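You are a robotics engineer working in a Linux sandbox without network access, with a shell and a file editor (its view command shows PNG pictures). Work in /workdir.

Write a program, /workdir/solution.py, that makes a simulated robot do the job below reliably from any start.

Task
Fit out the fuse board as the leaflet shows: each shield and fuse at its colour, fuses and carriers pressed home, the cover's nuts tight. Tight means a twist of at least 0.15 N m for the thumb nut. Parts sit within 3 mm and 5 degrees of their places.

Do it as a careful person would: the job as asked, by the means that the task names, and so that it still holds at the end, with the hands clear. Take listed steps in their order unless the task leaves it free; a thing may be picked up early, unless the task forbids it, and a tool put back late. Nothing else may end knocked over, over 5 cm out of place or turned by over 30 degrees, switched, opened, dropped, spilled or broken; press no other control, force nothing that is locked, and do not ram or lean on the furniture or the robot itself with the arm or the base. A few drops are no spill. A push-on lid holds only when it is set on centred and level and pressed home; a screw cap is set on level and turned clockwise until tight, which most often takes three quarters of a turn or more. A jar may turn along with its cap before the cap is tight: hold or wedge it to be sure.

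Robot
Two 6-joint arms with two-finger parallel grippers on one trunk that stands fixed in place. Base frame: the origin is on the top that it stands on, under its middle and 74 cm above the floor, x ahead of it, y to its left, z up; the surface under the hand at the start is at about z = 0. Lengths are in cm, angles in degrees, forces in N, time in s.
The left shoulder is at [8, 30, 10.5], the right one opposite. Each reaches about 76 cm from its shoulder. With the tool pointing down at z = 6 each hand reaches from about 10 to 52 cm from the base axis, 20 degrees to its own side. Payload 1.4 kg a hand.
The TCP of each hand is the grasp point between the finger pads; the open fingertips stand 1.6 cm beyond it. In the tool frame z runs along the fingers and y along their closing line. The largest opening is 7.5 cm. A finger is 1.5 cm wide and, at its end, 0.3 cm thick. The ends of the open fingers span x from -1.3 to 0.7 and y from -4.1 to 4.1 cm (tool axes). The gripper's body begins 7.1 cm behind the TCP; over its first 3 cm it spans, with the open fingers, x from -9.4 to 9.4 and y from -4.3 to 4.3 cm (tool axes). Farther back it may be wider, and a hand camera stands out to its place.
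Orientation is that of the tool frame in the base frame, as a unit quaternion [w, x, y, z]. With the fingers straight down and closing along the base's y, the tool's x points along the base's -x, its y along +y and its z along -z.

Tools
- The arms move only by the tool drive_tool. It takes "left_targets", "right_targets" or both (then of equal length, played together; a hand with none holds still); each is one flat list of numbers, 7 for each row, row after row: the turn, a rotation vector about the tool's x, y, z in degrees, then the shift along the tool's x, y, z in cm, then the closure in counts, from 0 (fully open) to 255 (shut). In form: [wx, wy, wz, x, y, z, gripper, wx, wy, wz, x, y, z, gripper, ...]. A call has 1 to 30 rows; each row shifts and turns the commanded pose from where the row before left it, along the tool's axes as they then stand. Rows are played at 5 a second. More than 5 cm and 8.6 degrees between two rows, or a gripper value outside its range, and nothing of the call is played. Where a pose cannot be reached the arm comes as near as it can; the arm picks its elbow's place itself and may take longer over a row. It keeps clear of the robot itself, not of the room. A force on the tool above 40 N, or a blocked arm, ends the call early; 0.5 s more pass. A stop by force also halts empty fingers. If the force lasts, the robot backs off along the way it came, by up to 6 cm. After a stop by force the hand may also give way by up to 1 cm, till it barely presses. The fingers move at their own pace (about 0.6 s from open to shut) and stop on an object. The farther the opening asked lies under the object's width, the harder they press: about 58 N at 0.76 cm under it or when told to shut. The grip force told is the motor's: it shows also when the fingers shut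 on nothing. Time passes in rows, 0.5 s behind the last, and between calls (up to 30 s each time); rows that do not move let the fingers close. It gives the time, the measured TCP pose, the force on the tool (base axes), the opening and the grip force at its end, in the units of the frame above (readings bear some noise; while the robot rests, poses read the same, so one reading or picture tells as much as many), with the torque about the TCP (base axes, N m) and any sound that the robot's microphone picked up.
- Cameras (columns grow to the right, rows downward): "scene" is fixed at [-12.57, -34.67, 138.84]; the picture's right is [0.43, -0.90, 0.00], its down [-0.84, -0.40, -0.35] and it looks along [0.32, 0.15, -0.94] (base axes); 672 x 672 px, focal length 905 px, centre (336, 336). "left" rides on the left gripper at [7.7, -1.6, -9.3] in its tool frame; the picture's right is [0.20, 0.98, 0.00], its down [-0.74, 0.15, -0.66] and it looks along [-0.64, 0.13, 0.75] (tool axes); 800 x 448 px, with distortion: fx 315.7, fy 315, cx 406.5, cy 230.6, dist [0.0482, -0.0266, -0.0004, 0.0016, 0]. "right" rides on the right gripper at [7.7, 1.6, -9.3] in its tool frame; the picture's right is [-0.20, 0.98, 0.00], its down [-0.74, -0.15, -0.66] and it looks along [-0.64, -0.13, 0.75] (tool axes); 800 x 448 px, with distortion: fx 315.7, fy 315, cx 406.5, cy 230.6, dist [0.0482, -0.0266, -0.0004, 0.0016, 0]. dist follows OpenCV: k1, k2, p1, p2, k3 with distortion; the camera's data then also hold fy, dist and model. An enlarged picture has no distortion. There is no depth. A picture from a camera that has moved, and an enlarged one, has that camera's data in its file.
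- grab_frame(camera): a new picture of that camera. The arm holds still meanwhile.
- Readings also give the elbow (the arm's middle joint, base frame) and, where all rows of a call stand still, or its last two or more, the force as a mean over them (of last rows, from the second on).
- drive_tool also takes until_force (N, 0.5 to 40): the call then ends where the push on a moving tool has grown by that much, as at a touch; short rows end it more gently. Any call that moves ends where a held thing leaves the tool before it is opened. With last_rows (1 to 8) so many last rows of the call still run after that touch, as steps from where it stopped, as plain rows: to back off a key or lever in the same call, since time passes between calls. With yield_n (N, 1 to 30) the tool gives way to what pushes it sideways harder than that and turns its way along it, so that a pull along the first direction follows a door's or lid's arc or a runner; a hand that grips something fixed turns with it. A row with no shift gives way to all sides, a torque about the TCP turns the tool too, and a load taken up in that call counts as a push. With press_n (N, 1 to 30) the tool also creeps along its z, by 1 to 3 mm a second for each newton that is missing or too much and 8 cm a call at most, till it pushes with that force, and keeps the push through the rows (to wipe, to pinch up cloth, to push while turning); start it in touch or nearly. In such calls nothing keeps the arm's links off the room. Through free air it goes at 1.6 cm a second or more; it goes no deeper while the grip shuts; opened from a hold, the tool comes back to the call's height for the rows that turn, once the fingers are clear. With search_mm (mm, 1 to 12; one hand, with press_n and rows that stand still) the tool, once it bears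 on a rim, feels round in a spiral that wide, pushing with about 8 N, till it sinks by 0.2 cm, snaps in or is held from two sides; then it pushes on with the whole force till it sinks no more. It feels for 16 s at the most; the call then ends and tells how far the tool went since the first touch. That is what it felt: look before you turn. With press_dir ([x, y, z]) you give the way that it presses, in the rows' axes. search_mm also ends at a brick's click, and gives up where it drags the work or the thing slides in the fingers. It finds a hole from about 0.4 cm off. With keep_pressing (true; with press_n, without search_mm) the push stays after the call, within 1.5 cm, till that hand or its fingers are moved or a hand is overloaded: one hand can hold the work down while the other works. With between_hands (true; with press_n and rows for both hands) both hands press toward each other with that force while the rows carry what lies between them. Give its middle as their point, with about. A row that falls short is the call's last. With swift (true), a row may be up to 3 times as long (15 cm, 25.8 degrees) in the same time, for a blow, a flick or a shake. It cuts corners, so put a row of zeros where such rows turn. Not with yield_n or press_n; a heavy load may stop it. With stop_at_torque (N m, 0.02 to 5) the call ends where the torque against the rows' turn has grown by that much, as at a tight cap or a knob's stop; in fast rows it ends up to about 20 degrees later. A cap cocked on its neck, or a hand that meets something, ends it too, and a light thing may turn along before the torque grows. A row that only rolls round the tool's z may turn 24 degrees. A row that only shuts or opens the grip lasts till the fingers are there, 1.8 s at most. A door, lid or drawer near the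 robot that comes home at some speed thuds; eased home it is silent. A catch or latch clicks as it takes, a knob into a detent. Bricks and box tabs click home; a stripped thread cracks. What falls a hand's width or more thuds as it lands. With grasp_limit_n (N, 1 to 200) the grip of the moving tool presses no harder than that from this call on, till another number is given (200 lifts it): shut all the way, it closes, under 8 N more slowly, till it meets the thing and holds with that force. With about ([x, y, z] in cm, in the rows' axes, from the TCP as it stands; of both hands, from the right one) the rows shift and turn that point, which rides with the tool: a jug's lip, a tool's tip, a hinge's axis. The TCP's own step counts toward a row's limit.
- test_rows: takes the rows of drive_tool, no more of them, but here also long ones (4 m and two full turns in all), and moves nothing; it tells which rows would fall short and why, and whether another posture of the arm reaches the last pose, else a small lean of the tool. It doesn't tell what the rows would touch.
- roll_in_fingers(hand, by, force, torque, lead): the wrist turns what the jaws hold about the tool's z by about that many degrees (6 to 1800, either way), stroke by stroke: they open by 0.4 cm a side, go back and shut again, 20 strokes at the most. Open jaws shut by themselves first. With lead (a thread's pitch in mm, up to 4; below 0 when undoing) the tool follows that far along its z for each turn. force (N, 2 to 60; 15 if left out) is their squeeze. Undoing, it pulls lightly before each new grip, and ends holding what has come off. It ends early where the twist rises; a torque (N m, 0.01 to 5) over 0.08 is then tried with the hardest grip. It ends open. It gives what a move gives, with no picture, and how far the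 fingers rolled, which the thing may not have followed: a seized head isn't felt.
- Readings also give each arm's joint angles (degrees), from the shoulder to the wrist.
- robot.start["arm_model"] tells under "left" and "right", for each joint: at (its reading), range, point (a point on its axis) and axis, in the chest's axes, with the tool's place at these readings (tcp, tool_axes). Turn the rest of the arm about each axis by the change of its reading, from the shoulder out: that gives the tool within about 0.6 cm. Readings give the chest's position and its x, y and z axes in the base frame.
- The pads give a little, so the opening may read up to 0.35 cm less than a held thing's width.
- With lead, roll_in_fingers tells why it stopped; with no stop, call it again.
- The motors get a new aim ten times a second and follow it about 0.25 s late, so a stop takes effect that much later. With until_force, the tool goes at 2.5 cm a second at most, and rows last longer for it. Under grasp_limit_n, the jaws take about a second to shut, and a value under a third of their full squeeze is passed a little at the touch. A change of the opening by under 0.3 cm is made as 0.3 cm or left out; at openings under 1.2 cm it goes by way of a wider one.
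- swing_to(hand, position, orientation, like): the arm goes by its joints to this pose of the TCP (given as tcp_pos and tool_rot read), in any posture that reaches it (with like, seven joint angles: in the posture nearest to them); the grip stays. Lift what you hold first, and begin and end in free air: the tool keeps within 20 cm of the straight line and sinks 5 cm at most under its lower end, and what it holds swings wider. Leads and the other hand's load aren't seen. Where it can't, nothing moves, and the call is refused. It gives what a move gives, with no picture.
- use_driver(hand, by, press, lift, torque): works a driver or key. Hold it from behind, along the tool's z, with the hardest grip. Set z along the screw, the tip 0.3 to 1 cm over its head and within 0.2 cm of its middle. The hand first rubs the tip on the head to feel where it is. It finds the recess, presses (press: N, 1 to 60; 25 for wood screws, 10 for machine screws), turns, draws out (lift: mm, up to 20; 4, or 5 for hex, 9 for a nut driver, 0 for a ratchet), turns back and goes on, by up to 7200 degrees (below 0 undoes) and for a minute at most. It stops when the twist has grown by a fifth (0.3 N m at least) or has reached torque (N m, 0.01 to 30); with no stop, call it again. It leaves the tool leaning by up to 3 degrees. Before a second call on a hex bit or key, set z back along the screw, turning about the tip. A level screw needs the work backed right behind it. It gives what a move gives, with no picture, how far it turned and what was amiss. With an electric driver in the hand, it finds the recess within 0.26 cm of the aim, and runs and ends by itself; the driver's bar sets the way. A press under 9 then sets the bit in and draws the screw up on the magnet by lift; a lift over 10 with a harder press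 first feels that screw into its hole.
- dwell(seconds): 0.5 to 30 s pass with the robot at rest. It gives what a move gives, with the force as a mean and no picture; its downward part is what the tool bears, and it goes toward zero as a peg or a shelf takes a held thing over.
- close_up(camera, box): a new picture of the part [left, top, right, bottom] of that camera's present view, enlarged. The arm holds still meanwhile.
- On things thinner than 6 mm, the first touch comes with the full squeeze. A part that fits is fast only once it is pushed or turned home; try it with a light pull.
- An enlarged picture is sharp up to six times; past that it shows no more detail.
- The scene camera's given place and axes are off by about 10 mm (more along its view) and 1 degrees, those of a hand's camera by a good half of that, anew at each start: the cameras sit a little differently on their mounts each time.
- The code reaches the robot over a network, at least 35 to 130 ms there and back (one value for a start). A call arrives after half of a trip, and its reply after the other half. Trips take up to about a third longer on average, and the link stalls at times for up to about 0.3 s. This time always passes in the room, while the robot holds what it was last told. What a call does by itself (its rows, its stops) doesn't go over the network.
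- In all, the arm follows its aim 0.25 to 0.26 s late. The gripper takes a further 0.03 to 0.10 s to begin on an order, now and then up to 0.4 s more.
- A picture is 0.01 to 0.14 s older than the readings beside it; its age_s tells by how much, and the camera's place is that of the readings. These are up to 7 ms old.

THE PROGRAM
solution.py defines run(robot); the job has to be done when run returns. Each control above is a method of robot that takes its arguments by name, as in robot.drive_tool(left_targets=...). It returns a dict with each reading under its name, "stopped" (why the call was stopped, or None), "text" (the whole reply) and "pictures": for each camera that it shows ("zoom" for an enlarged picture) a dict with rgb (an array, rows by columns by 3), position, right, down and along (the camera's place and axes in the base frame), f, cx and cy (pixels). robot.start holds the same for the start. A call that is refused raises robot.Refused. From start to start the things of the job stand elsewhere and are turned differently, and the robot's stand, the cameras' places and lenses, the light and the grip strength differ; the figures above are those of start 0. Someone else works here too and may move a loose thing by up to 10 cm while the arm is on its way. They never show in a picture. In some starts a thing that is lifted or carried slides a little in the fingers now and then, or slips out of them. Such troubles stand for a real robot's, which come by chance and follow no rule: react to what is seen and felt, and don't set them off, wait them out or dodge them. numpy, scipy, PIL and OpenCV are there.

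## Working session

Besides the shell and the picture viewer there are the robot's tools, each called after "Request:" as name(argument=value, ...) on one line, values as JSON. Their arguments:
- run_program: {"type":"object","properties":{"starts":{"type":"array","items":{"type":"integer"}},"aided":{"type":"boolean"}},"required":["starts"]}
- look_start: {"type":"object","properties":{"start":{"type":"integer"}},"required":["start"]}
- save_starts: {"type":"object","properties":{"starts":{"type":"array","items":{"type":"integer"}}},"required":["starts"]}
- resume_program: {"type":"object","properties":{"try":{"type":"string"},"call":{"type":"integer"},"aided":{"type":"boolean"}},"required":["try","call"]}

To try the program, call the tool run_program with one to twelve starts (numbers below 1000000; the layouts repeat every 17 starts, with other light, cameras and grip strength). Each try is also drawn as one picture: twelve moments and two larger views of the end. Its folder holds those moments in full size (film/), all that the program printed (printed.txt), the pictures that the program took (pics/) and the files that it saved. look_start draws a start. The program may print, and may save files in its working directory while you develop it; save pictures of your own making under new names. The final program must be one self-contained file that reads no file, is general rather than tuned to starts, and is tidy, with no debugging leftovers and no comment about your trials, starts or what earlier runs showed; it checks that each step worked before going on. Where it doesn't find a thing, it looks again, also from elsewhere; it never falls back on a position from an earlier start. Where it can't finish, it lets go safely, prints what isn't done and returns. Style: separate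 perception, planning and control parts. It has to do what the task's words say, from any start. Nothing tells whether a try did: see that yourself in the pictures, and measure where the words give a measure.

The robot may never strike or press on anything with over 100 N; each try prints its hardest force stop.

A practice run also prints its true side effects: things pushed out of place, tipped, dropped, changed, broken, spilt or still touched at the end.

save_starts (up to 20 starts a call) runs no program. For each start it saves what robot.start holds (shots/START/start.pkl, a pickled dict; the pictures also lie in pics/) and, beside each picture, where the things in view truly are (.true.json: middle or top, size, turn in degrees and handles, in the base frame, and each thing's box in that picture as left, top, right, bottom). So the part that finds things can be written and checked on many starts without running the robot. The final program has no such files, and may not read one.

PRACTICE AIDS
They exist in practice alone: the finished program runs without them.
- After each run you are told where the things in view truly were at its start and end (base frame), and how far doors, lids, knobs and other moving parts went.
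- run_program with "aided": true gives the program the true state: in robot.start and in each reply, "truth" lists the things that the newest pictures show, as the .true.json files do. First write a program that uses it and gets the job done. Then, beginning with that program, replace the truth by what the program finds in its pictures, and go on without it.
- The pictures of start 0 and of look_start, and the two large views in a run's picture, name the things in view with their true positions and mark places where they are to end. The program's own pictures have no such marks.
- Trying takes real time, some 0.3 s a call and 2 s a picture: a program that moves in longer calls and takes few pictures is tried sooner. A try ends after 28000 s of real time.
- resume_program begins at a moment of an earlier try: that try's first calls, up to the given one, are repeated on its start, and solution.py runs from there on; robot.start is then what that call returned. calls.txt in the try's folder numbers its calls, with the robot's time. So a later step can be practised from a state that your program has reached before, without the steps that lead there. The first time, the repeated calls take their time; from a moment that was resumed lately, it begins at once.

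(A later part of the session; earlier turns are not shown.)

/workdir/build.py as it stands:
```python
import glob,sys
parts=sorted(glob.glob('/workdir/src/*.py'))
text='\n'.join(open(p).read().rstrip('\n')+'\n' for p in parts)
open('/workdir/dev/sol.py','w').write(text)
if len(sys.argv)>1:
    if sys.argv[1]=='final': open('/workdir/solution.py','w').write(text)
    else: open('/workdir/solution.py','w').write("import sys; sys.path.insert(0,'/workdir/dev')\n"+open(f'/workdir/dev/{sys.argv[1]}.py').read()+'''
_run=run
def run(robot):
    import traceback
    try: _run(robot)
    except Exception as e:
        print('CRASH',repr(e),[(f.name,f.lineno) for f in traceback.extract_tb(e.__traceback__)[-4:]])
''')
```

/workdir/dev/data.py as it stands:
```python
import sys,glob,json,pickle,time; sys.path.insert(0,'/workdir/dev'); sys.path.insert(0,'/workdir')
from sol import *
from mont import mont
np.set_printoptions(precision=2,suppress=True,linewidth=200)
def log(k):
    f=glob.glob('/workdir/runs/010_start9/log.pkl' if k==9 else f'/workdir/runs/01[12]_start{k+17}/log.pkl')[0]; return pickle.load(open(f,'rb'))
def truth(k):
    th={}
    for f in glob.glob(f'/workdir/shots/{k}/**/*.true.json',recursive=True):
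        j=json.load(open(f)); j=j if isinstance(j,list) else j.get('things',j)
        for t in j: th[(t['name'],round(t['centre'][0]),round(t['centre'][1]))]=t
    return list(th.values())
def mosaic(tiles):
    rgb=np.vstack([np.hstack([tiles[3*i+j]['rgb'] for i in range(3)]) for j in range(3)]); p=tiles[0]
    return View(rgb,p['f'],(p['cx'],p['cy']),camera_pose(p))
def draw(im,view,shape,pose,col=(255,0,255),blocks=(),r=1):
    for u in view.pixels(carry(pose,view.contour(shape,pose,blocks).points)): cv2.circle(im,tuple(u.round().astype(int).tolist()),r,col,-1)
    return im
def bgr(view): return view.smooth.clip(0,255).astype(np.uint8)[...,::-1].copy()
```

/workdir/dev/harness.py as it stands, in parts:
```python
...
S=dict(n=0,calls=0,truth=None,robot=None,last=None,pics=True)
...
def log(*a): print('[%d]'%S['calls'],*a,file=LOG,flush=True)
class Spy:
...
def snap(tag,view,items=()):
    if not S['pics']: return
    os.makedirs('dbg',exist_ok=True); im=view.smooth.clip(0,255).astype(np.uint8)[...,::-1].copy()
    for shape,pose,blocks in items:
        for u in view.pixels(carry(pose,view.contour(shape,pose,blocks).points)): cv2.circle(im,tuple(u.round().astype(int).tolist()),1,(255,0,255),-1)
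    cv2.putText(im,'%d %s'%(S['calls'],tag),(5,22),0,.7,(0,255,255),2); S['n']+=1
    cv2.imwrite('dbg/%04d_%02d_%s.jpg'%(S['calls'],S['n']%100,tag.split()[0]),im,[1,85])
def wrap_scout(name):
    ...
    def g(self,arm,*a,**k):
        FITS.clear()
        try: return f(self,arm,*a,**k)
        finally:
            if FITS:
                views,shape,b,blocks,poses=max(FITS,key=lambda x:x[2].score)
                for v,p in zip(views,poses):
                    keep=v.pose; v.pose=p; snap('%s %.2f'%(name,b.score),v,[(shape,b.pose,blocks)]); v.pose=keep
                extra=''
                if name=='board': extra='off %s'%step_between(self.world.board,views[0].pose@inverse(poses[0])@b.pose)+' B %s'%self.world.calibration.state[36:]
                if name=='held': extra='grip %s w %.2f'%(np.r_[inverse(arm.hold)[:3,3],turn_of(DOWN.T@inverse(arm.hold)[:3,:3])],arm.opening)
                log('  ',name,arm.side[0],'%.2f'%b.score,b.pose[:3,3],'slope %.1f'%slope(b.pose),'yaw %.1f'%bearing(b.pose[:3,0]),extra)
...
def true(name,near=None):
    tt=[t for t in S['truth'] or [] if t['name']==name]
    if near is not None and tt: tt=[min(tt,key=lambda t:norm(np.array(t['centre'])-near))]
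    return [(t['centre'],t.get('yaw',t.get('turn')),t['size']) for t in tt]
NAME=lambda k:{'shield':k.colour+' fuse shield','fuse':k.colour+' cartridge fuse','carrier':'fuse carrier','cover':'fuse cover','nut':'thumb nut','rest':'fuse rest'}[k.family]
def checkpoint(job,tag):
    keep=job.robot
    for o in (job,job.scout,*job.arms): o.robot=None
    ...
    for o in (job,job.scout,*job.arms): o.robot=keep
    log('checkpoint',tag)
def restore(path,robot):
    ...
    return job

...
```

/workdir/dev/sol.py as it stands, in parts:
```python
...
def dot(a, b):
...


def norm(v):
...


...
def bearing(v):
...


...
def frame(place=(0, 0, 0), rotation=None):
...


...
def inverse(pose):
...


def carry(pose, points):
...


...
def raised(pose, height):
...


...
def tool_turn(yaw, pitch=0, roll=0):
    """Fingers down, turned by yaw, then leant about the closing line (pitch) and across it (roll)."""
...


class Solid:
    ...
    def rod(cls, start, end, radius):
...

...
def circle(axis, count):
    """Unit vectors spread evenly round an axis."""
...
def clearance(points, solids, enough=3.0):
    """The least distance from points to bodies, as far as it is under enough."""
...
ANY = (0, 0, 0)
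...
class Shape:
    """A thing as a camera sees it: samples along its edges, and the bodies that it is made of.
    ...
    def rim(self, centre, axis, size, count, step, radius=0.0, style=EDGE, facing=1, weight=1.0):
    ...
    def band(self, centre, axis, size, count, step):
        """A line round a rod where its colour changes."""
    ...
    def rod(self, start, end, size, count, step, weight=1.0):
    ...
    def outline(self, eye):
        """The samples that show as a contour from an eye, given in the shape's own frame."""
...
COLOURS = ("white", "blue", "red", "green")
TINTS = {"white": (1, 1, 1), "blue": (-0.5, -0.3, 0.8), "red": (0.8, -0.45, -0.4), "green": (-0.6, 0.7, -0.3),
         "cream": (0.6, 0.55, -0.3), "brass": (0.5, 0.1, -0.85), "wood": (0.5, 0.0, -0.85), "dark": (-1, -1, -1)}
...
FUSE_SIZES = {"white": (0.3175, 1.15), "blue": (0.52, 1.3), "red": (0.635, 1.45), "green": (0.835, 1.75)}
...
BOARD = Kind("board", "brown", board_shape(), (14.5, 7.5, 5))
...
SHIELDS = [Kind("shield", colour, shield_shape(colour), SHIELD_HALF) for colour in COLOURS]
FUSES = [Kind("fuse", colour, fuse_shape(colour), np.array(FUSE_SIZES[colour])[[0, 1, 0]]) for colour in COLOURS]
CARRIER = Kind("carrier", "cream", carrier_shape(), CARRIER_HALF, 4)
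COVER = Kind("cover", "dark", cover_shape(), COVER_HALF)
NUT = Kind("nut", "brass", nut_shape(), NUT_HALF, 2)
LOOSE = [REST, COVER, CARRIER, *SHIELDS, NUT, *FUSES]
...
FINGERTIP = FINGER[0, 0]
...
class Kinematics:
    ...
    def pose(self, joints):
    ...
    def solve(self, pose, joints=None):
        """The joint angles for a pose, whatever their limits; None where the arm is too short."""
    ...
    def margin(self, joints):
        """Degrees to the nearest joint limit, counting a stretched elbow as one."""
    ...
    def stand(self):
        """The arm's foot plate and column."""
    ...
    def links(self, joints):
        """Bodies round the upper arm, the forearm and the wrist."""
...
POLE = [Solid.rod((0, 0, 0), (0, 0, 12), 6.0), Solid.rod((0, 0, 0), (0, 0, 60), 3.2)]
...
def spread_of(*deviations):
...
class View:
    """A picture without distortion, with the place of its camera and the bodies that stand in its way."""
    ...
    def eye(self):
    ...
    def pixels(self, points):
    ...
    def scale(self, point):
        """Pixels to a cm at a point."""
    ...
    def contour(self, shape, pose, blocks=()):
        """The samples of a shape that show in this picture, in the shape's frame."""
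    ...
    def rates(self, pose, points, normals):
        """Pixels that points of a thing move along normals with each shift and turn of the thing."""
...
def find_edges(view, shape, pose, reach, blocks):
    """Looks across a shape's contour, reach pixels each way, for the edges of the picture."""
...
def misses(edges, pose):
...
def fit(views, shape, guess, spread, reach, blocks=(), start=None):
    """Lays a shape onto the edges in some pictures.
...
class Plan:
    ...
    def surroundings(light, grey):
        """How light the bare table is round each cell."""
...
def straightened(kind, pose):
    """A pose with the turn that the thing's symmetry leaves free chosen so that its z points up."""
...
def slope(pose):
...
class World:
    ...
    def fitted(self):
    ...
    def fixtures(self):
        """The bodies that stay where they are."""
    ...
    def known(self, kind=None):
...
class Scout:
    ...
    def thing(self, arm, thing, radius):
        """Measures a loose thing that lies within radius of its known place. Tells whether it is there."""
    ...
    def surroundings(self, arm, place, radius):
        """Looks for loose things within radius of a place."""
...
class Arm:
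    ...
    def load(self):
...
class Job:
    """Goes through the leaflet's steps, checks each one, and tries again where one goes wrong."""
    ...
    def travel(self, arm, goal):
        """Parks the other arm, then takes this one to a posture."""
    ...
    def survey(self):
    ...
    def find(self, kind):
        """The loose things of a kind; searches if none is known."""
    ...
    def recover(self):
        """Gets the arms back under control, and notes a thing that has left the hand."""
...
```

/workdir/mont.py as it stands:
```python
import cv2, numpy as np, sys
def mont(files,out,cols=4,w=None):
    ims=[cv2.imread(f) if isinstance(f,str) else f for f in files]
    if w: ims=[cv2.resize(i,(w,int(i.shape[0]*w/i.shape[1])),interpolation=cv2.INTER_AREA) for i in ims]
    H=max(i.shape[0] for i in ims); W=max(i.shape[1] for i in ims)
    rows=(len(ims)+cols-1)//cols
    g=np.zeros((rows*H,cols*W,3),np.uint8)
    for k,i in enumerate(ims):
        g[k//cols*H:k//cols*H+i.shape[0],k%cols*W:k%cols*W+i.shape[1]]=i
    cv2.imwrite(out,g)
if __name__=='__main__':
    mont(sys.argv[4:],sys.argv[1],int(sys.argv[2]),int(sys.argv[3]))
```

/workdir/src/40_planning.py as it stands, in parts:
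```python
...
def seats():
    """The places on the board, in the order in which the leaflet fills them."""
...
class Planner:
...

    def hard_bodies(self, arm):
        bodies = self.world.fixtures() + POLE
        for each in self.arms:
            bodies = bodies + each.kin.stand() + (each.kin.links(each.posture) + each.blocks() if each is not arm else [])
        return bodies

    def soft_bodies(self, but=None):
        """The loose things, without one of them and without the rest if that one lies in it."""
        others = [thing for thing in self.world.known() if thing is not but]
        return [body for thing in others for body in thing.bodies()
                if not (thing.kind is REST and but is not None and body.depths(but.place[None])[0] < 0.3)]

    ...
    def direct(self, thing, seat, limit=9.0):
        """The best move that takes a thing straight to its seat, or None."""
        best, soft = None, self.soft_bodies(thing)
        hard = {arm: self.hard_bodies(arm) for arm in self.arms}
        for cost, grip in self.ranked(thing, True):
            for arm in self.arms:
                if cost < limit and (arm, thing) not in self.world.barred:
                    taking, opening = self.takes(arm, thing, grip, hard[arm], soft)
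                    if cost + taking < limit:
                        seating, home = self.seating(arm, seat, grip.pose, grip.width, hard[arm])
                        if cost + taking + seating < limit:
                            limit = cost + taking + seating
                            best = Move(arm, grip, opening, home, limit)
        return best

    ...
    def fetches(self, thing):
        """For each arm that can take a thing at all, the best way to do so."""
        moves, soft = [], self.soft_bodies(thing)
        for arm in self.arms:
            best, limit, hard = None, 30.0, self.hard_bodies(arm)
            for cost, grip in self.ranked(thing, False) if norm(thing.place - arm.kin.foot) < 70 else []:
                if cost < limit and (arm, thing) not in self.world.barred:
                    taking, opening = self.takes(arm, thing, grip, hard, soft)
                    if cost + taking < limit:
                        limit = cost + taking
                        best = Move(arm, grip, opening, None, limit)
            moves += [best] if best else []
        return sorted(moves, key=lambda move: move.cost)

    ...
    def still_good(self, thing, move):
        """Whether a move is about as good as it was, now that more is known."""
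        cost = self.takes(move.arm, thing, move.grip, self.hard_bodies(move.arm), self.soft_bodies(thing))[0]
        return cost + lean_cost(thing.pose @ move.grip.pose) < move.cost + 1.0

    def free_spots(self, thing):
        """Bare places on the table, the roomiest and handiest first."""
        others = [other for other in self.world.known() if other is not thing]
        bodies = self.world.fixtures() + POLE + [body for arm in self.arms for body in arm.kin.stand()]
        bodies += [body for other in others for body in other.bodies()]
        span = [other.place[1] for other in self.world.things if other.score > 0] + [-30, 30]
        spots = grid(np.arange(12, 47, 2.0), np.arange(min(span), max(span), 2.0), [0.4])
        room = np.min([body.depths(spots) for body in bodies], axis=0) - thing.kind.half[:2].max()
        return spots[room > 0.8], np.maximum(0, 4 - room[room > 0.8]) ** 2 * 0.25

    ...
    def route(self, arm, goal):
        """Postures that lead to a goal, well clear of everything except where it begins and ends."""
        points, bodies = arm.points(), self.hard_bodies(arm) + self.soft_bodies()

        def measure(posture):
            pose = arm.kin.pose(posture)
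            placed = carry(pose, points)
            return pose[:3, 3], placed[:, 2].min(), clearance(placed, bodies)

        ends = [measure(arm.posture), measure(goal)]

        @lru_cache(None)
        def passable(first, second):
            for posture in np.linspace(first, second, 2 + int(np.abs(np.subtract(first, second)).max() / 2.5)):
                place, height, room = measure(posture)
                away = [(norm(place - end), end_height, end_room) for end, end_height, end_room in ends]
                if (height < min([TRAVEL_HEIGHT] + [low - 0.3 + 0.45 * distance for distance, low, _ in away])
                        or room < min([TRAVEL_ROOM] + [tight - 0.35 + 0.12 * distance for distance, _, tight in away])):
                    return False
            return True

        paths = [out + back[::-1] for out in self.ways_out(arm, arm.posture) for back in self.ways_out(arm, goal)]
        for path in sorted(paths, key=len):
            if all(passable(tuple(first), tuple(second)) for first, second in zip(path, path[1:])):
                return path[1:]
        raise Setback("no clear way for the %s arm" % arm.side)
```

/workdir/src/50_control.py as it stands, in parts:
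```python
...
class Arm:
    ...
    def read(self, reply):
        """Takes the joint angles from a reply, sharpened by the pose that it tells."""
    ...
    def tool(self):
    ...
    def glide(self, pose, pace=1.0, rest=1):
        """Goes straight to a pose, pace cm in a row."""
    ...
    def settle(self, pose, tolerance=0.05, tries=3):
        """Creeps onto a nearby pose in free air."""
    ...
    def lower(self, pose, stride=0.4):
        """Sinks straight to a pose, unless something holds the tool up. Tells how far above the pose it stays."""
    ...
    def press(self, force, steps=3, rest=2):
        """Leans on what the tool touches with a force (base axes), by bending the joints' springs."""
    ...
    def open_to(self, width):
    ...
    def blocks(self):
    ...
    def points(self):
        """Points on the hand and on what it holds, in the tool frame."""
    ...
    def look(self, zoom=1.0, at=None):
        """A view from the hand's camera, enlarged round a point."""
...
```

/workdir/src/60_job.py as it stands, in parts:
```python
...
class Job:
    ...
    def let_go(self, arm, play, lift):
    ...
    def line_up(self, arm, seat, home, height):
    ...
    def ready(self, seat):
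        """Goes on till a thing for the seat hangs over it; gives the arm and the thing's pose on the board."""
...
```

View /workdir/v/a.png

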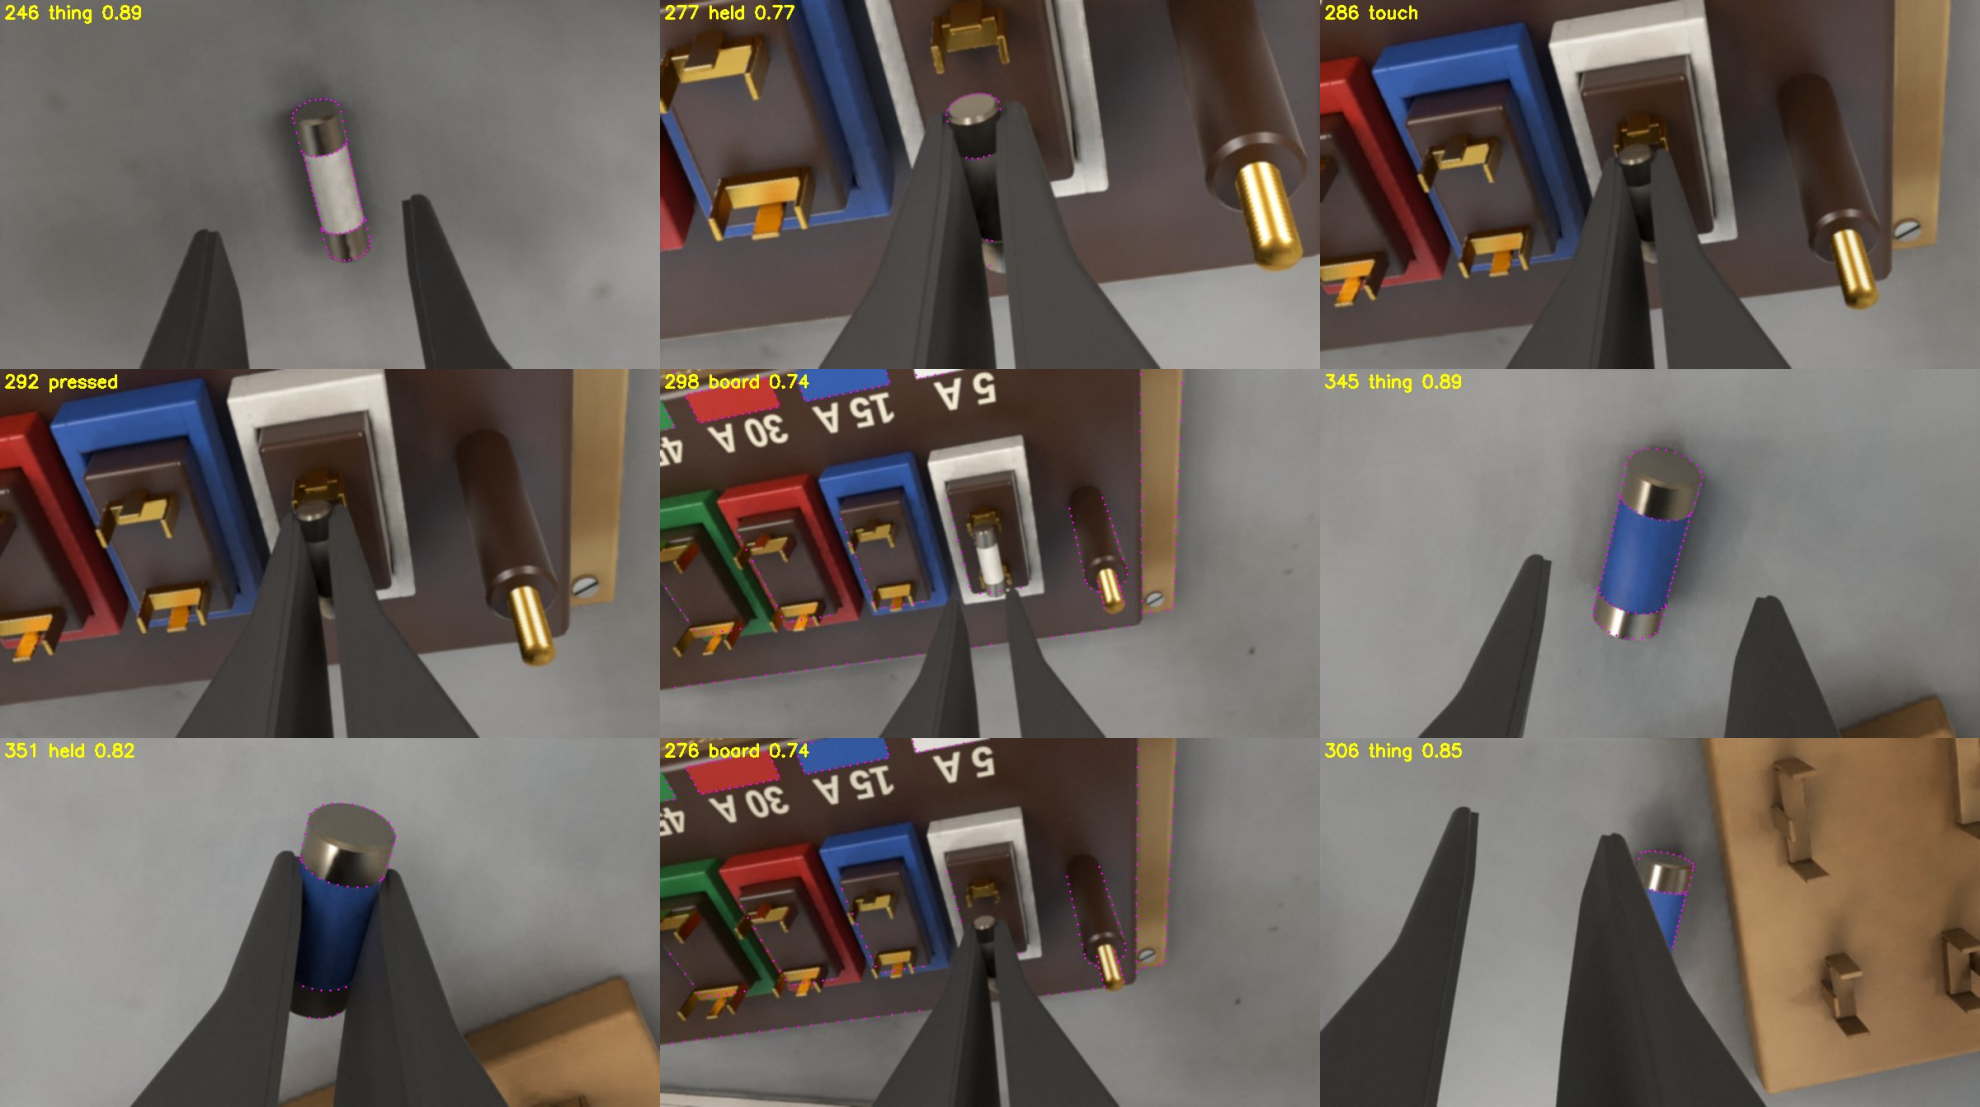

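```bash
cd /workdir; python3 - <<'E'
p='/workdir/src/40_planning.py'; s=open(p).read()
a=s.index("    def hard_bodies"); b=s.index("    def soft_bodies")
s=s[:a]+'''    def hard_bodies(self):
        return self.world.fixtures() + POLE + [body for arm in self.arms for body in arm.kin.stand()]

'''+s[b:]
s=s.replace("""        best, soft = None, self.soft_bodies(thing)
        hard = {arm: self.hard_bodies(arm) for arm in self.arms}
""","""        best, hard, soft = None, self.hard_bodies(), self.soft_bodies(thing)
""").replace("hard[arm]","hard")
s=s.replace("moves, soft = [], self.soft_bodies(thing)","moves, hard, soft = [], self.hard_bodies(), self.soft_bodies(thing)").replace("best, limit, hard = None, 30.0, self.hard_bodies(arm)","best, limit = None, 30.0")
s=s.replace("points, bodies = arm.points(), self.hard_bodies(arm) + self.soft_bodies()","""points, bodies = arm.points(), self.hard_bodies() + self.soft_bodies()
        bodies += [body for other in self.arms if other is not arm for body in other.kin.links(other.posture) + other.blocks()]""")
s=s.replace("self.hard_bodies(arm)","self.hard_bodies()").replace("self.hard_bodies(move.arm)","self.hard_bodies()")
s=s.replace("""        others = [other for other in self.world.known() if other is not thing]
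        bodies = self.world.fixtures() + POLE + [body for arm in self.arms for body in arm.kin.stand()]
        bodies += [body for other in others for body in other.bodies()]
""","""        bodies = self.hard_bodies() + [body for other in self.world.known() if other is not thing for body in other.bodies()]
""")
open(p,'w').write(s)
p='/workdir/src/60_job.py'; s=open(p).read()
s=s.replace("hard_bodies(arm)","hard_bodies()"); open(p,'w').write(s)
p='/workdir/dev/harness.py'; s=open(p).read()
s=s.replace("                extra=''\n","""                extra=''
                with open('fits.pkl','ab') as fh: pickle.dump((name,S['calls'],arm.side,next((k.name for k in LOOSE+[BOARD] if k.shape is shape),None),[(cv2.imencode('.png',v.raw)[1],v.focal,v.centre+.5,p,v.blocks) for v,p in zip(views,poses)],b,blocks,arm.tool,arm.opening),fh)
""")
s+='''
_vi=View.__init__
def vi(self,rgb,*a,**k): _vi(self,rgb,*a,**k); self.raw=rgb
View.__init__=vi
'''
open(p,'w').write(s)
E
cat > dev/e_2.py <<'E'
from harness import *
def run(robot):
    job=restore('/workdir/runs/016_start30/cp_shields.pkl',robot); W=job.world; P=job.planner; W.filled={}
    for t in W.fitted(): t.home=raised(t.home,.2)
    for seat in seats()[4:8]:
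        log('==',seat.name); r=seat.kind.half[0]; nm=NAME(seat.kind)
        arm,home=job.ready(seat); thing=arm.held; pose=job.line_up(arm,seat,home,seat.entry); spot=carry(W.board,home[:3,3])
        log('>> stays',arm.lower(pose,.25),arm.force); snap('touch',arm.look(3,spot)); log('>> true',true(nm))
        job.let_go(arm,.6,1.3+r); thing.home=home; snap('laid',arm.look(3,spot)); log('>> true',true(nm))
        seen=pose@arm.hold; arm.open_to(r); tip=frame(seen[:3,3]+Z*(FINGERTIP+.87*r),tool_turn(bearing(pose[:3,1])-90))
        arm.glide(raised(tip,1.5)); arm.settle(raised(tip,1.5)); log('>> stays',arm.lower(tip,.25),arm.force); snap('tip',arm.look(3,spot))
        for f in (4,8,12,18,25):
            arm.press(-Z*f); log('>> press',f,'at',arm.tool[:3,3]-tip[:3,3],'F',arm.force,'w',arm.opening)
        snap('pressed',arm.look(3,spot)); log('>> true',true(nm))
        arm.press(-Z*0); log('>> at',arm.tool[:3,3]-tip[:3,3],'F',arm.force)
        arm.glide(raised(arm.tool,3)); arm.open_to(3); snap('after',arm.look(3,spot)); log('>> true',true(nm),spot)
    checkpoint(job,'fuses')
E
python3 build.py e_2; python3 lint.py
```

```text
(no output)
```

Request:
resume_program(try="016_start30", call=230, aided=true)

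```text
start 30: the program ran to its end; ended at 421 s after 146 calls; force stops 0; side effects: fuse link is still touched; picture: runs/019_start30/film.png
truly, at the start (base frame, cm): white fuse shield middle [34.3, -2.3, 0.5], turned 114.0 degrees; blue fuse shield middle [38.8, -13.6, 0.5], turned -92.0 degrees; red fuse shield middle [44.2, 5.6, 0.5], turned -83.0 degrees; green fuse shield middle [43.0, -3.3, 0.5], turned 97.0 degrees; fuse cover middle [34.9, -62.8, 2.6], turned -91.0 degrees; white cartridge fuse middle [41.7, -8.2, 0.3], turned 40.0 degrees; blue cartridge fuse middle [11.5, -7.9, 0.5], turned 126.0 degrees; red cartridge fuse middle [21.2, 8.4, 0.6], turned 73.0 degrees; green cartridge fuse middle [31.4, -8.0, 0.8], turned -23.0 degrees; fuse carrier middle [12.4, -43.4, 1.6], turned -162.0 degrees; fuse carrier middle [17.8, -54.8, 1.6], turned -13.0 degrees; fuse carrier middle [24.3, -58.7, 1.6], turned -12.0 degrees; fuse carrier middle [26.5, -73.0, 1.6], turned 113.0 degrees; thumb nut middle [33.1, 22.3, 0.7], turned 140.0 degrees; thumb nut middle [18.4, 13.0, 0.7], turned 28.0 degrees; fuse board leaflet middle [58.6, -38.3, 13.3], turned -107.0 degrees
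truly, at the end (base frame, cm): white fuse shield middle [32.6, -24.9, 4.7], turned -90.0 degrees; blue fuse shield middle [32.5, -28.3, 4.7], turned 90.0 degrees; red fuse shield middle [32.6, -31.8, 4.7], turned -90.0 degrees; green fuse shield middle [32.5, -35.1, 4.7], turned -90.0 degrees; fuse cover middle [34.9, -62.8, 2.6], turned -91.0 degrees; white cartridge fuse middle [32.5, -24.9, 6.4], turned 90.0 degrees; blue cartridge fuse middle [32.6, -28.3, 7.0], turned 118.0 degrees; red cartridge fuse middle [21.2, 8.4, 0.6], turned 73.0 degrees; green cartridge fuse middle [31.4, -8.0, 0.8], turned -23.0 degrees; fuse carrier middle [12.4, -43.4, 1.6], turned -162.0 degrees; fuse carrier middle [17.8, -54.8, 1.6], turned -13.0 degrees; fuse carrier middle [24.3, -58.7, 1.6], turned -12.0 degrees; fuse carrier middle [26.5, -73.0, 1.6], turned 113.0 degrees; thumb nut middle [33.1, 22.3, 0.7], turned 140.0 degrees; thumb nut middle [18.4, 13.0, 0.7], turned 28.0 degrees; fuse board leaflet middle [58.6, -38.3, 13.3], turned -107.0 degrees
CRASH Setback('the right arm stopped: stopped in row 5 (right hand): the held thing left the tool; the commanded pose is now the measured one') [('run', 23), ('run', 16), ('press', 1603), ('drive', 1529)]
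```

```bash
cd /workdir; grep -E ">>|==|!!|\.\. |choose" runs/019_start30/log.txt | cut -c1-150;  python3 mont.py v/a.png 5 400 $(ls runs/019_start30/dbg/* | grep -E "touch|laid|tip|pressed|after")
```

```text
[230] == white fuse
[230]    choose white fuse [41.45 -7.27 -0.16] right cost 0.0 open 2.2 skew 0 lean 2 direct
[273] >> stays 0.4125303406366445 [2.1 0.2 6. ]
[274] >> true [([32.5, -24.9, 6.9], 107.0, [0.6, 2.3, 0.6])]
[277] >> true [([32.5, -24.9, 6.9], 107.0, [0.6, 2.3, 0.6])]
[287] >> stays 0.21982630403491576 [0.7 1.  2.5]
[289] >> press 4 at [-0.03 -0.03  0.17] F [0.16 0.05 5.89] w 0.39
[290] >> press 8 at [0.01 0.08 0.01] F [-0.61  0.56  9.59] w 0.48
[291] >> press 12 at [ 0.01  0.08 -0.03] F [ 1.15  0.65 14.99] w 0.48
[292] >> press 18 at [ 0.01  0.07 -0.06] F [ 0.21  0.22 19.59] w 0.48
[293] >> press 25 at [-0.05  0.11 -0.17] F [ 0.91 -0.45 26.37] w 0.48
[294] >> true [([32.5, -24.9, 6.4], 89.0, [0.6, 2.3, 0.6])]
[295] >> at [-0.03  0.08  0.06] F [ 0.46 -0.12  4.11]
[298] >> true [([32.5, -24.9, 6.4], 90.0, [0.6, 2.3, 0.6])] [ 32.4  -24.25   6.37]
[298] == blue fuse
[298]    choose blue fuse [11.31 -7.42 -0.61] left cost 5.7 open 1.6 skew 0 lean 21 relay
[306]    choose blue fuse [10.97 -9.   -0.01] right cost 6.9 open 1.6 skew 0 lean 32 direct
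[314]    choose blue fuse [11.48 -7.37  0.54] right cost 6.7 open 1.6 skew 0 lean 15 direct
[354] >> stays 0.6883748898412545 [-1.4  0.2  4. ]
[355] >> true [([32.7, -28.3, 7.3], 94.0, [1.0, 2.6, 1.0])]
[358] >> true [([32.7, -28.3, 7.3], 94.0, [1.0, 2.6, 1.0])]
[368] >> stays 0.658054132707889 [ 0.8 -1.3  4.7]
[370] >> press 4 at [0.   0.02 0.57] F [ 1.06 -0.26  8.02] w 0.62
[371] >> press 8 at [-0.11  0.01  0.45] F [-0.15  0.05 10.47] w 0.62
[372] >> press 12 at [-0.06 -0.05  0.53] F [-0.64 -0.15 14.11] w 0.0
[373] >> press 18 at [-0.06 -0.01  0.31] F [-1.44 -0.22 19.57] w 0.62
[374] >> press 25 at [-0.08 -0.03  0.23] F [-1.95 -0.21 25.46] w 0.59
[375] >> true [([32.6, -28.3, 7.0], 118.0, [1.0, 2.6, 1.0])]
[376]    .. drive_tool sound: None stopped: stopped in row 5 (right hand): the held thing left the tool; the commanded pose is now the measured one
```

View /workdir/v/a.png

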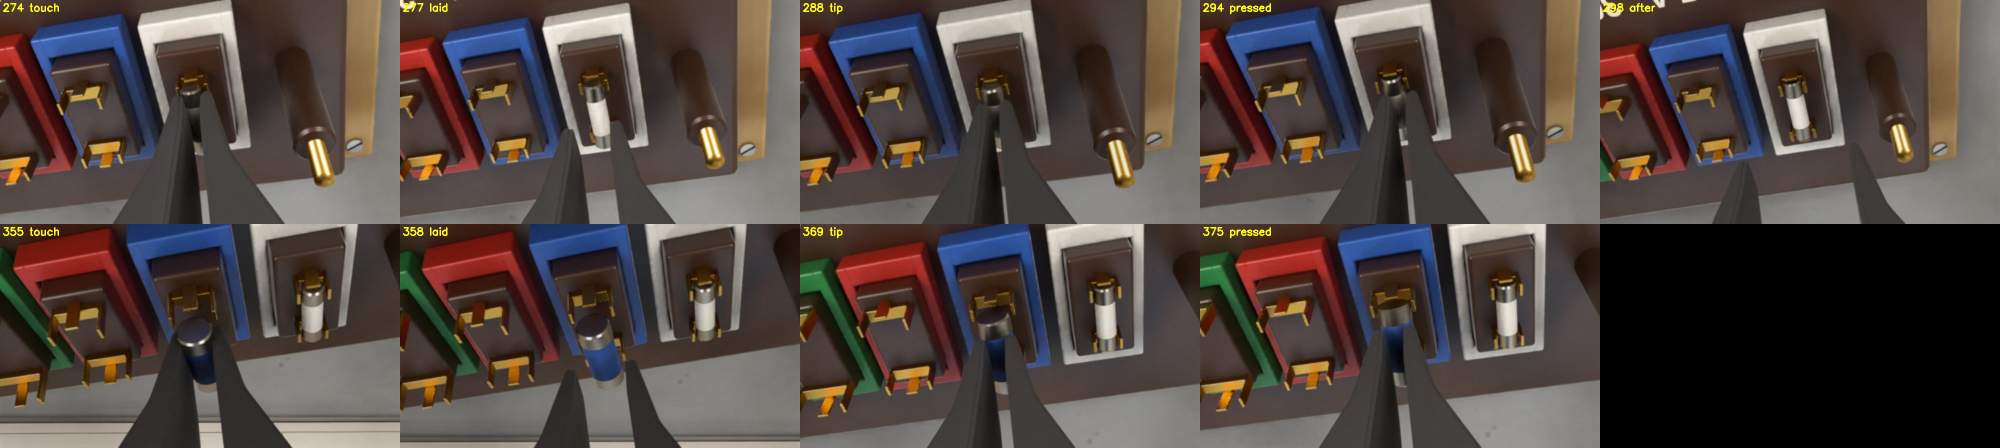

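```bash
cd /workdir
cat > dev/e_3.py <<'E'
from harness import *
def run(robot):
    job=Job(Spy(robot)); job.survey(); W=job.world; P=job.planner; checkpoint(job,'survey')
    for kind in [SHIELDS[1],CARRIER,COVER,*FUSES,NUT,SHIELDS[0]]:
      for thing in job.find(kind)[:2]:
        arm=min(job.arms,key=lambda a:norm(a.kin.foot-thing.place)); az=bearing(thing.place-arm.kin.foot); top=2*kind.height
        for yaw,h,p in ((0,6,0),(0,2.5,0),(45,3,0),(95,3,0),(-45,3,-15),(-95,3,15)):
            q=arm.kin.solve(frame(thing.place*(1,1,0)+Z*(top+h),tool_turn(az+yaw,p)))
            if arm.kin.margin(q)<4 or clearance(carry(arm.kin.pose(q),arm.points()),P.hard_bodies()+P.soft_bodies())<.7: continue
            try:
                job.travel(arm,q); arm.open_to(7.5)
                if yaw==0 and h==6: job.scout.surroundings(arm,thing.place,kind.half.max()+6)
                job.scout.thing(arm,thing,1.2)
            except Setback as e: log('!!',e); job.recover()
E
python3 build.py e_3
```

```text
(no output)
```

Request:
run_program(starts=[30])

```text
start 30: the program ran to its end; ended at 353 s after 255 calls; force stops 0; side effects: none; picture: runs/020_start30/film.png
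truly, at the start (base frame, cm): white fuse shield middle [34.3, -2.3, 0.5], turned 114.0 degrees; blue fuse shield middle [38.8, -13.6, 0.5], turned -92.0 degrees; red fuse shield middle [44.2, 5.6, 0.5], turned -83.0 degrees; green fuse shield middle [43.0, -3.3, 0.5], turned 97.0 degrees; fuse cover middle [34.9, -62.8, 2.6], turned -91.0 degrees; white cartridge fuse middle [41.7, -8.2, 0.3], turned 40.0 degrees; blue cartridge fuse middle [11.5, -7.9, 0.5], turned 126.0 degrees; red cartridge fuse middle [21.2, 8.4, 0.6], turned 73.0 degrees; green cartridge fuse middle [31.4, -8.0, 0.8], turned -23.0 degrees; fuse carrier middle [12.4, -43.4, 1.6], turned -162.0 degrees; fuse carrier middle [17.8, -54.8, 1.6], turned -13.0 degrees; fuse carrier middle [24.3, -58.7, 1.6], turned -12.0 degrees; fuse carrier middle [26.5, -73.0, 1.6], turned 113.0 degrees; thumb nut middle [33.1, 22.3, 0.7], turned 140.0 degrees; thumb nut middle [18.4, 13.0, 0.7], turned 28.0 degrees; fuse board leaflet middle [58.6, -38.3, 13.3], turned -107.0 degrees
truly, at the end (base frame, cm): white fuse shield middle [34.3, -2.3, 0.5], turned 114.0 degrees; blue fuse shield middle [38.8, -13.6, 0.5], turned -92.0 degrees; red fuse shield middle [44.2, 5.6, 0.5], turned -83.0 degrees; green fuse shield middle [43.0, -3.3, 0.5], turned 97.0 degrees; fuse cover middle [34.9, -62.8, 2.6], turned -91.0 degrees; white cartridge fuse middle [41.7, -8.2, 0.3], turned 40.0 degrees; blue cartridge fuse middle [11.5, -7.9, 0.5], turned 126.0 degrees; red cartridge fuse middle [21.2, 8.4, 0.6], turned 73.0 degrees; green cartridge fuse middle [31.4, -8.0, 0.8], turned -23.0 degrees; fuse carrier middle [12.4, -43.4, 1.6], turned -162.0 degrees; fuse carrier middle [17.8, -54.8, 1.6], turned -13.0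 degrees; fuse carrier middle [24.3, -58.7, 1.6], turned -12.0 degrees; fuse carrier middle [26.5, -73.0, 1.6], turned 113.0 degrees; thumb nut middle [33.1, 22.3, 0.7], turned 140.0 degrees; thumb nut middle [18.4, 13.0, 0.7], turned 28.0 degrees; fuse rest middle [17.0, -7.1, 1.2], turned -121.0 degrees
```

```bash
cd /workdir; cut -c1-220 runs/020_start30/log.txt | awk '{ if ($2=="thing") printf "%s %s %s z%s %s| ", $1,$3,$4,$(NF-4),$(NF-2); else print }' | cut -c1-420
```

```text
[42]    board r 0.57 [ 31.8  -30.62  -0.47] slope 2.2 yaw -88.4 off [-0.   -0.    0.02  0.01 -0.04  0.02] B [ 32.47 -29.53 -88.48]
[44]    board r 0.91 [ 32.31 -29.64  -0.13] slope 0.9 yaw -88.1 off [ 0.02 -0.04 -0.02 -0.29 -0.22  0.15] B [ 32.29 -29.34 -88.42]
[46]    board r 0.79 [ 32.38 -29.27   0.05] slope 0.5 yaw -88.1 off [-0.03 -0.    0.03 -0.24  0.35  0.19] B [ 32.31 -29.37 -88.83]
[46]    observe 7.5s rest [16.4, -6.8, 1.2] 0.97; cover [35.3, -62.1, 2.6] 0.89; carrier [62.4, 49.8, 1.6] 0.69; white shield [33.6, -1.7, 0.5] 0.97; blue shield [38.3, -12.8, 0.5] 0.97; red shield [43.3, 6.5, 0.5] 0.95;
[46]    observe 6.1s carrier [12.5, -43.1, 1.6] 0.97; carrier [27.2, -72.5, 1.6] 0.96; carrier [24.7, -58.2, 1.6] 0.96
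[46] checkpoint survey
[50]    observe 0.8s 
[51] r 0.78 z0.66] 0.2| [54] r 0.81 z0.45] 0.3| [57] r 0.97 z0.49] 0.1| [60] r 0.95 z0.47] 0.4| [65] r 0.97 z0.45] 0.4| [69] r 0.91 z0.51] 0.1| [76]    observe 0.2s 
[77] r 0.95 z] 2.0| [81] r 0.97 z1.72] 0.8| [82] !! the right arm stopped: out of reach
[89] r 0.67 z1.55] 0.3| [90] !! the right arm stopped: out of reach
[93] r 0.90 z2.64] 0.5| [97] r 0.86 z2.68] 0.9| [101] r 0.82 z2.69] 1.1| [107]    observe 1.0s 
[108] r 0.90 z] 7.9| [111] r 0.85 z0.52] 7.6| [114] r 0.93 z0.48] 3.8| [119] r 0.92 z0.32] 3.4| [123] r 0.94 z0.47] 6.8| [130]    observe 0.2s red fuse [20.8, 8.0, 0.6] 0.90; nut [17.8, 12.4, 0.7] 0.83
[131] l 0.91 z0.39] 1.1| [134] l 0.91 z] 0.7| [137] l 0.89 z0.27] 0.6| [140] l 0.90 z0.29] 1.4| [145] l 0.91 z] 0.3| [149] l 0.91 z0.62] 4.8| [158]    observe 0.5s 
[159] r 0.89 z0.51] 0.3| [162] r 0.89 z0.53] 0.3| [165] r 0.86 z0.51] 0.2| [168] r 0.92 z0.61] 1.0| [173] r 0.93 z0.51] 0.3| [177] r 0.89 z0.54] 0.1| [185]    observe 0.0s nut [32.5, 22.4, 0.7] 0.88
[186] l 0.92 z1.36] 0.7| [189] l 0.92 z0.51] 0.9| [192] l 0.94 z] 0.5| [195] l 0.92 z0.73] 0.4| [200] l 0.94 z0.63] 0.5| [204] l 0.94 z1.08] 0.2| [209]    observe 0.1s 
[210] l 0.88 z1.07] 0.8| [213] l 0.94 z0.76] 0.4| [216] l 0.94 z0.76] 1.0| [219] l 0.94 z0.76] 0.9| [223] l 0.94 z0.62] 0.6| [227] l 0.92 z0.93] 1.1| [235]    observe 1.0s 
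[236] r 0.97 z0.57] 0.5| [239] r 0.97 z0.55] 0.4| [242] r 0.97 z0.57] 0.5| [245] r 0.94 z0.54] 0.2| [250] r 0.97 z0.49] 0.7| [254] r 0.97 z0.66] 0.9| 
```

```bash
cd /workdir; grep -n "out of reach" -r runs/020_start30/calls.txt | head -3; cat > dev/refine.py <<'E'
from data import *
import sol
def records(*runs):
    for r in runs:
        for f in glob.glob(f'/workdir/runs/{r}/fits.pkl'):
            with open(f,'rb') as fh:
                while True:
                    try: yield pickle.load(fh)
                    except EOFError: break
def views_of(rec): return [View(cv2.imdecode(v[0],-1),*v[1:]) for v in rec[4]]
def refine(make,params,free,data,reach=(.12,.08,.05,.04,.03,.03),spread=spread_of(1,1,1,10,10,10),show=True):
    """data: list of [views,pose,blocks]"""
    params=dict(params)
    for r in reach:
        shape=make(**params); alts=[make(**{**params,k:params[k]+.004}) for k in free]; H=np.eye(len(free))*25.; g=np.zeros(len(free)); sc=[]; rms=[]
        for d in data:
            views,pose,blocks=d[:3]; f=fit(views,shape,pose,spread,r,blocks); d[1]=pose=f.pose; sc.append(f.score); A=[];Bm=[];M=[];Wt=[]
            for v in views:
                span=max(3,round(r*v.scale(pose[:3,3]))); e=find_edges(v,shape,pose,span,blocks)
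                if e is None: continue
                idx=v.contour(shape,pose,blocks).index; m=misses(e,pose); cols=[]; base=v.pixels(carry(pose,e.points))
                for a in alts:
                    o=a.outline(carry(inverse(pose),v.eye)); P=np.full((len(a.points),3),np.nan); P[o.index]=o.points
                    cols.append(np.nan_to_num(dot(v.pixels(carry(pose,P[idx]))-base,e.normals)/.004))
                w=e.weights*e.found/(1+(m/max(1,span*.4))**2)**2; A.append(np.array(cols).T); Bm.append(v.rates(pose,e.points,e.normals)); M.append(m); Wt.append(w)
            A,Bm,m,w=np.vstack(A),np.vstack(Bm),np.hstack(M),np.hstack(Wt); rms.append(np.sqrt((w*m*m).sum()/w.sum()))
            N=np.linalg.inv(Bm.T@(Bm*w[:,None])+np.linalg.inv(spread)); C=A.T@(Bm*w[:,None])
            H+=A.T@(A*w[:,None])-C@N@C.T; g+=A.T@(w*m)-C@N@(Bm.T@(w*m))
        for k,dv in zip(free,np.linalg.solve(H,g)): params[k]+=dv
    if show: print({k:round(float(params[k]),3) for k in free},'score %.2f rms %.2f'%(np.mean(sc),np.mean(rms)))
    return params
def crop(view,shape,pose,size=330,blocks=()):
    u=view.pixels(carry(pose,shape.points)); c=(u.max(0)+u.min(0))/2; s=int((u.max(0)-u.min(0)).max()*.62)+8
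    im=cv2.resize(cv2.getRectSubPix(bgr(view),(2*s,2*s),tuple(map(float,c))),(size,size),interpolation=cv2.INTER_CUBIC)
    for p in (view.pixels(carry(pose,view.contour(shape,pose,blocks).points))-c+s)*size/2/s-.5: cv2.circle(im,tuple(p.round().astype(int).tolist()),1,(255,0,255),-1)
    return im
E
cat > dev/r_fuse.py <<'E'
from refine import *
def make(colour,radius,length,cap,thin,bevel):
    shape, step = Shape(), TINTS[colour]; body = length - cap
    shape.rod(-Y * body, Y * body, radius - thin, 14, step)
    for way in (-Y, Y):
        shape.rod(way * body, way * length, radius, 3, ANY, 0.5)
        shape.rim(way * length, way, radius, 24, ANY, bevel, weight=0.5)
        shape.band(way * body, way, radius, 28, step)
    return shape
R=[r for r in records('019*','020*') if r[3] and 'fuse' in r[3]]; ims=[]
for c in COLOURS:
    data=[[views_of(r),r[5].pose,r[6],r[0],r[2]] for r in R if r[3]==c+' fuse' and r[5].score>.7]
    p=dict(colour=c,radius=FUSE_SIZES[c][0],length=FUSE_SIZES[c][1],cap=.5,thin=.02,bevel=.05)
    p=refine(make,p,['radius','cap','thin','bevel'],data,spread=spread_of(1,1,1,10,.5,10))
    print(c,' '.join('%s%s%.2f/%.1f'%(d[3][0],d[4][0],d[1][2,3]-p['radius'],slope(straightened(FUSES[0],d[1]))) for d in data if d[3]=='thing'))
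    ims+=[crop(d[0][0],make(**p),d[1]) for d in (data[2],data[3],data[-2])]
mont(ims,'/workdir/v/a.png',6)
E
cd dev; python3 r_fuse.py
```

```text
{'radius': 0.31, 'cap': 0.52, 'thin': 0.015, 'bevel': 0.036} score 0.89 rms 0.28
white tr0.56/3.9 tr0.28/2.4 tr0.46/3.5 tr0.45/3.6 tr0.26/5.3 tr0.32/4.9 tr0.33/2.8 tr0.19/2.5 tr0.34/4.7
{'radius': 0.49, 'cap': 0.529, 'thin': 0.013, 'bevel': 0.053} score 0.74 rms 0.31
blue tl0.24/0.3 tr0.52/1.3 tr0.66/2.6 tr0.64/2.0 tr0.56/2.0
{'radius': 0.629, 'cap': 0.522, 'thin': 0.015, 'bevel': 0.057} score 0.93 rms 0.25
red tl-0.21/1.0 tl-0.30/1.1 tl-0.33/1.1 tl-0.27/0.8 tl-0.19/0.9 tl0.08/2.4
{'radius': 0.819, 'cap': 0.521, 'thin': 0.02, 'bevel': 0.062} score 0.92 rms 0.26
green tr0.00/0.6 tr-0.02/0.2 tr-0.04/0.2 tr-0.05/0.3 tr-0.11/0.0 tr0.04/0.7
```

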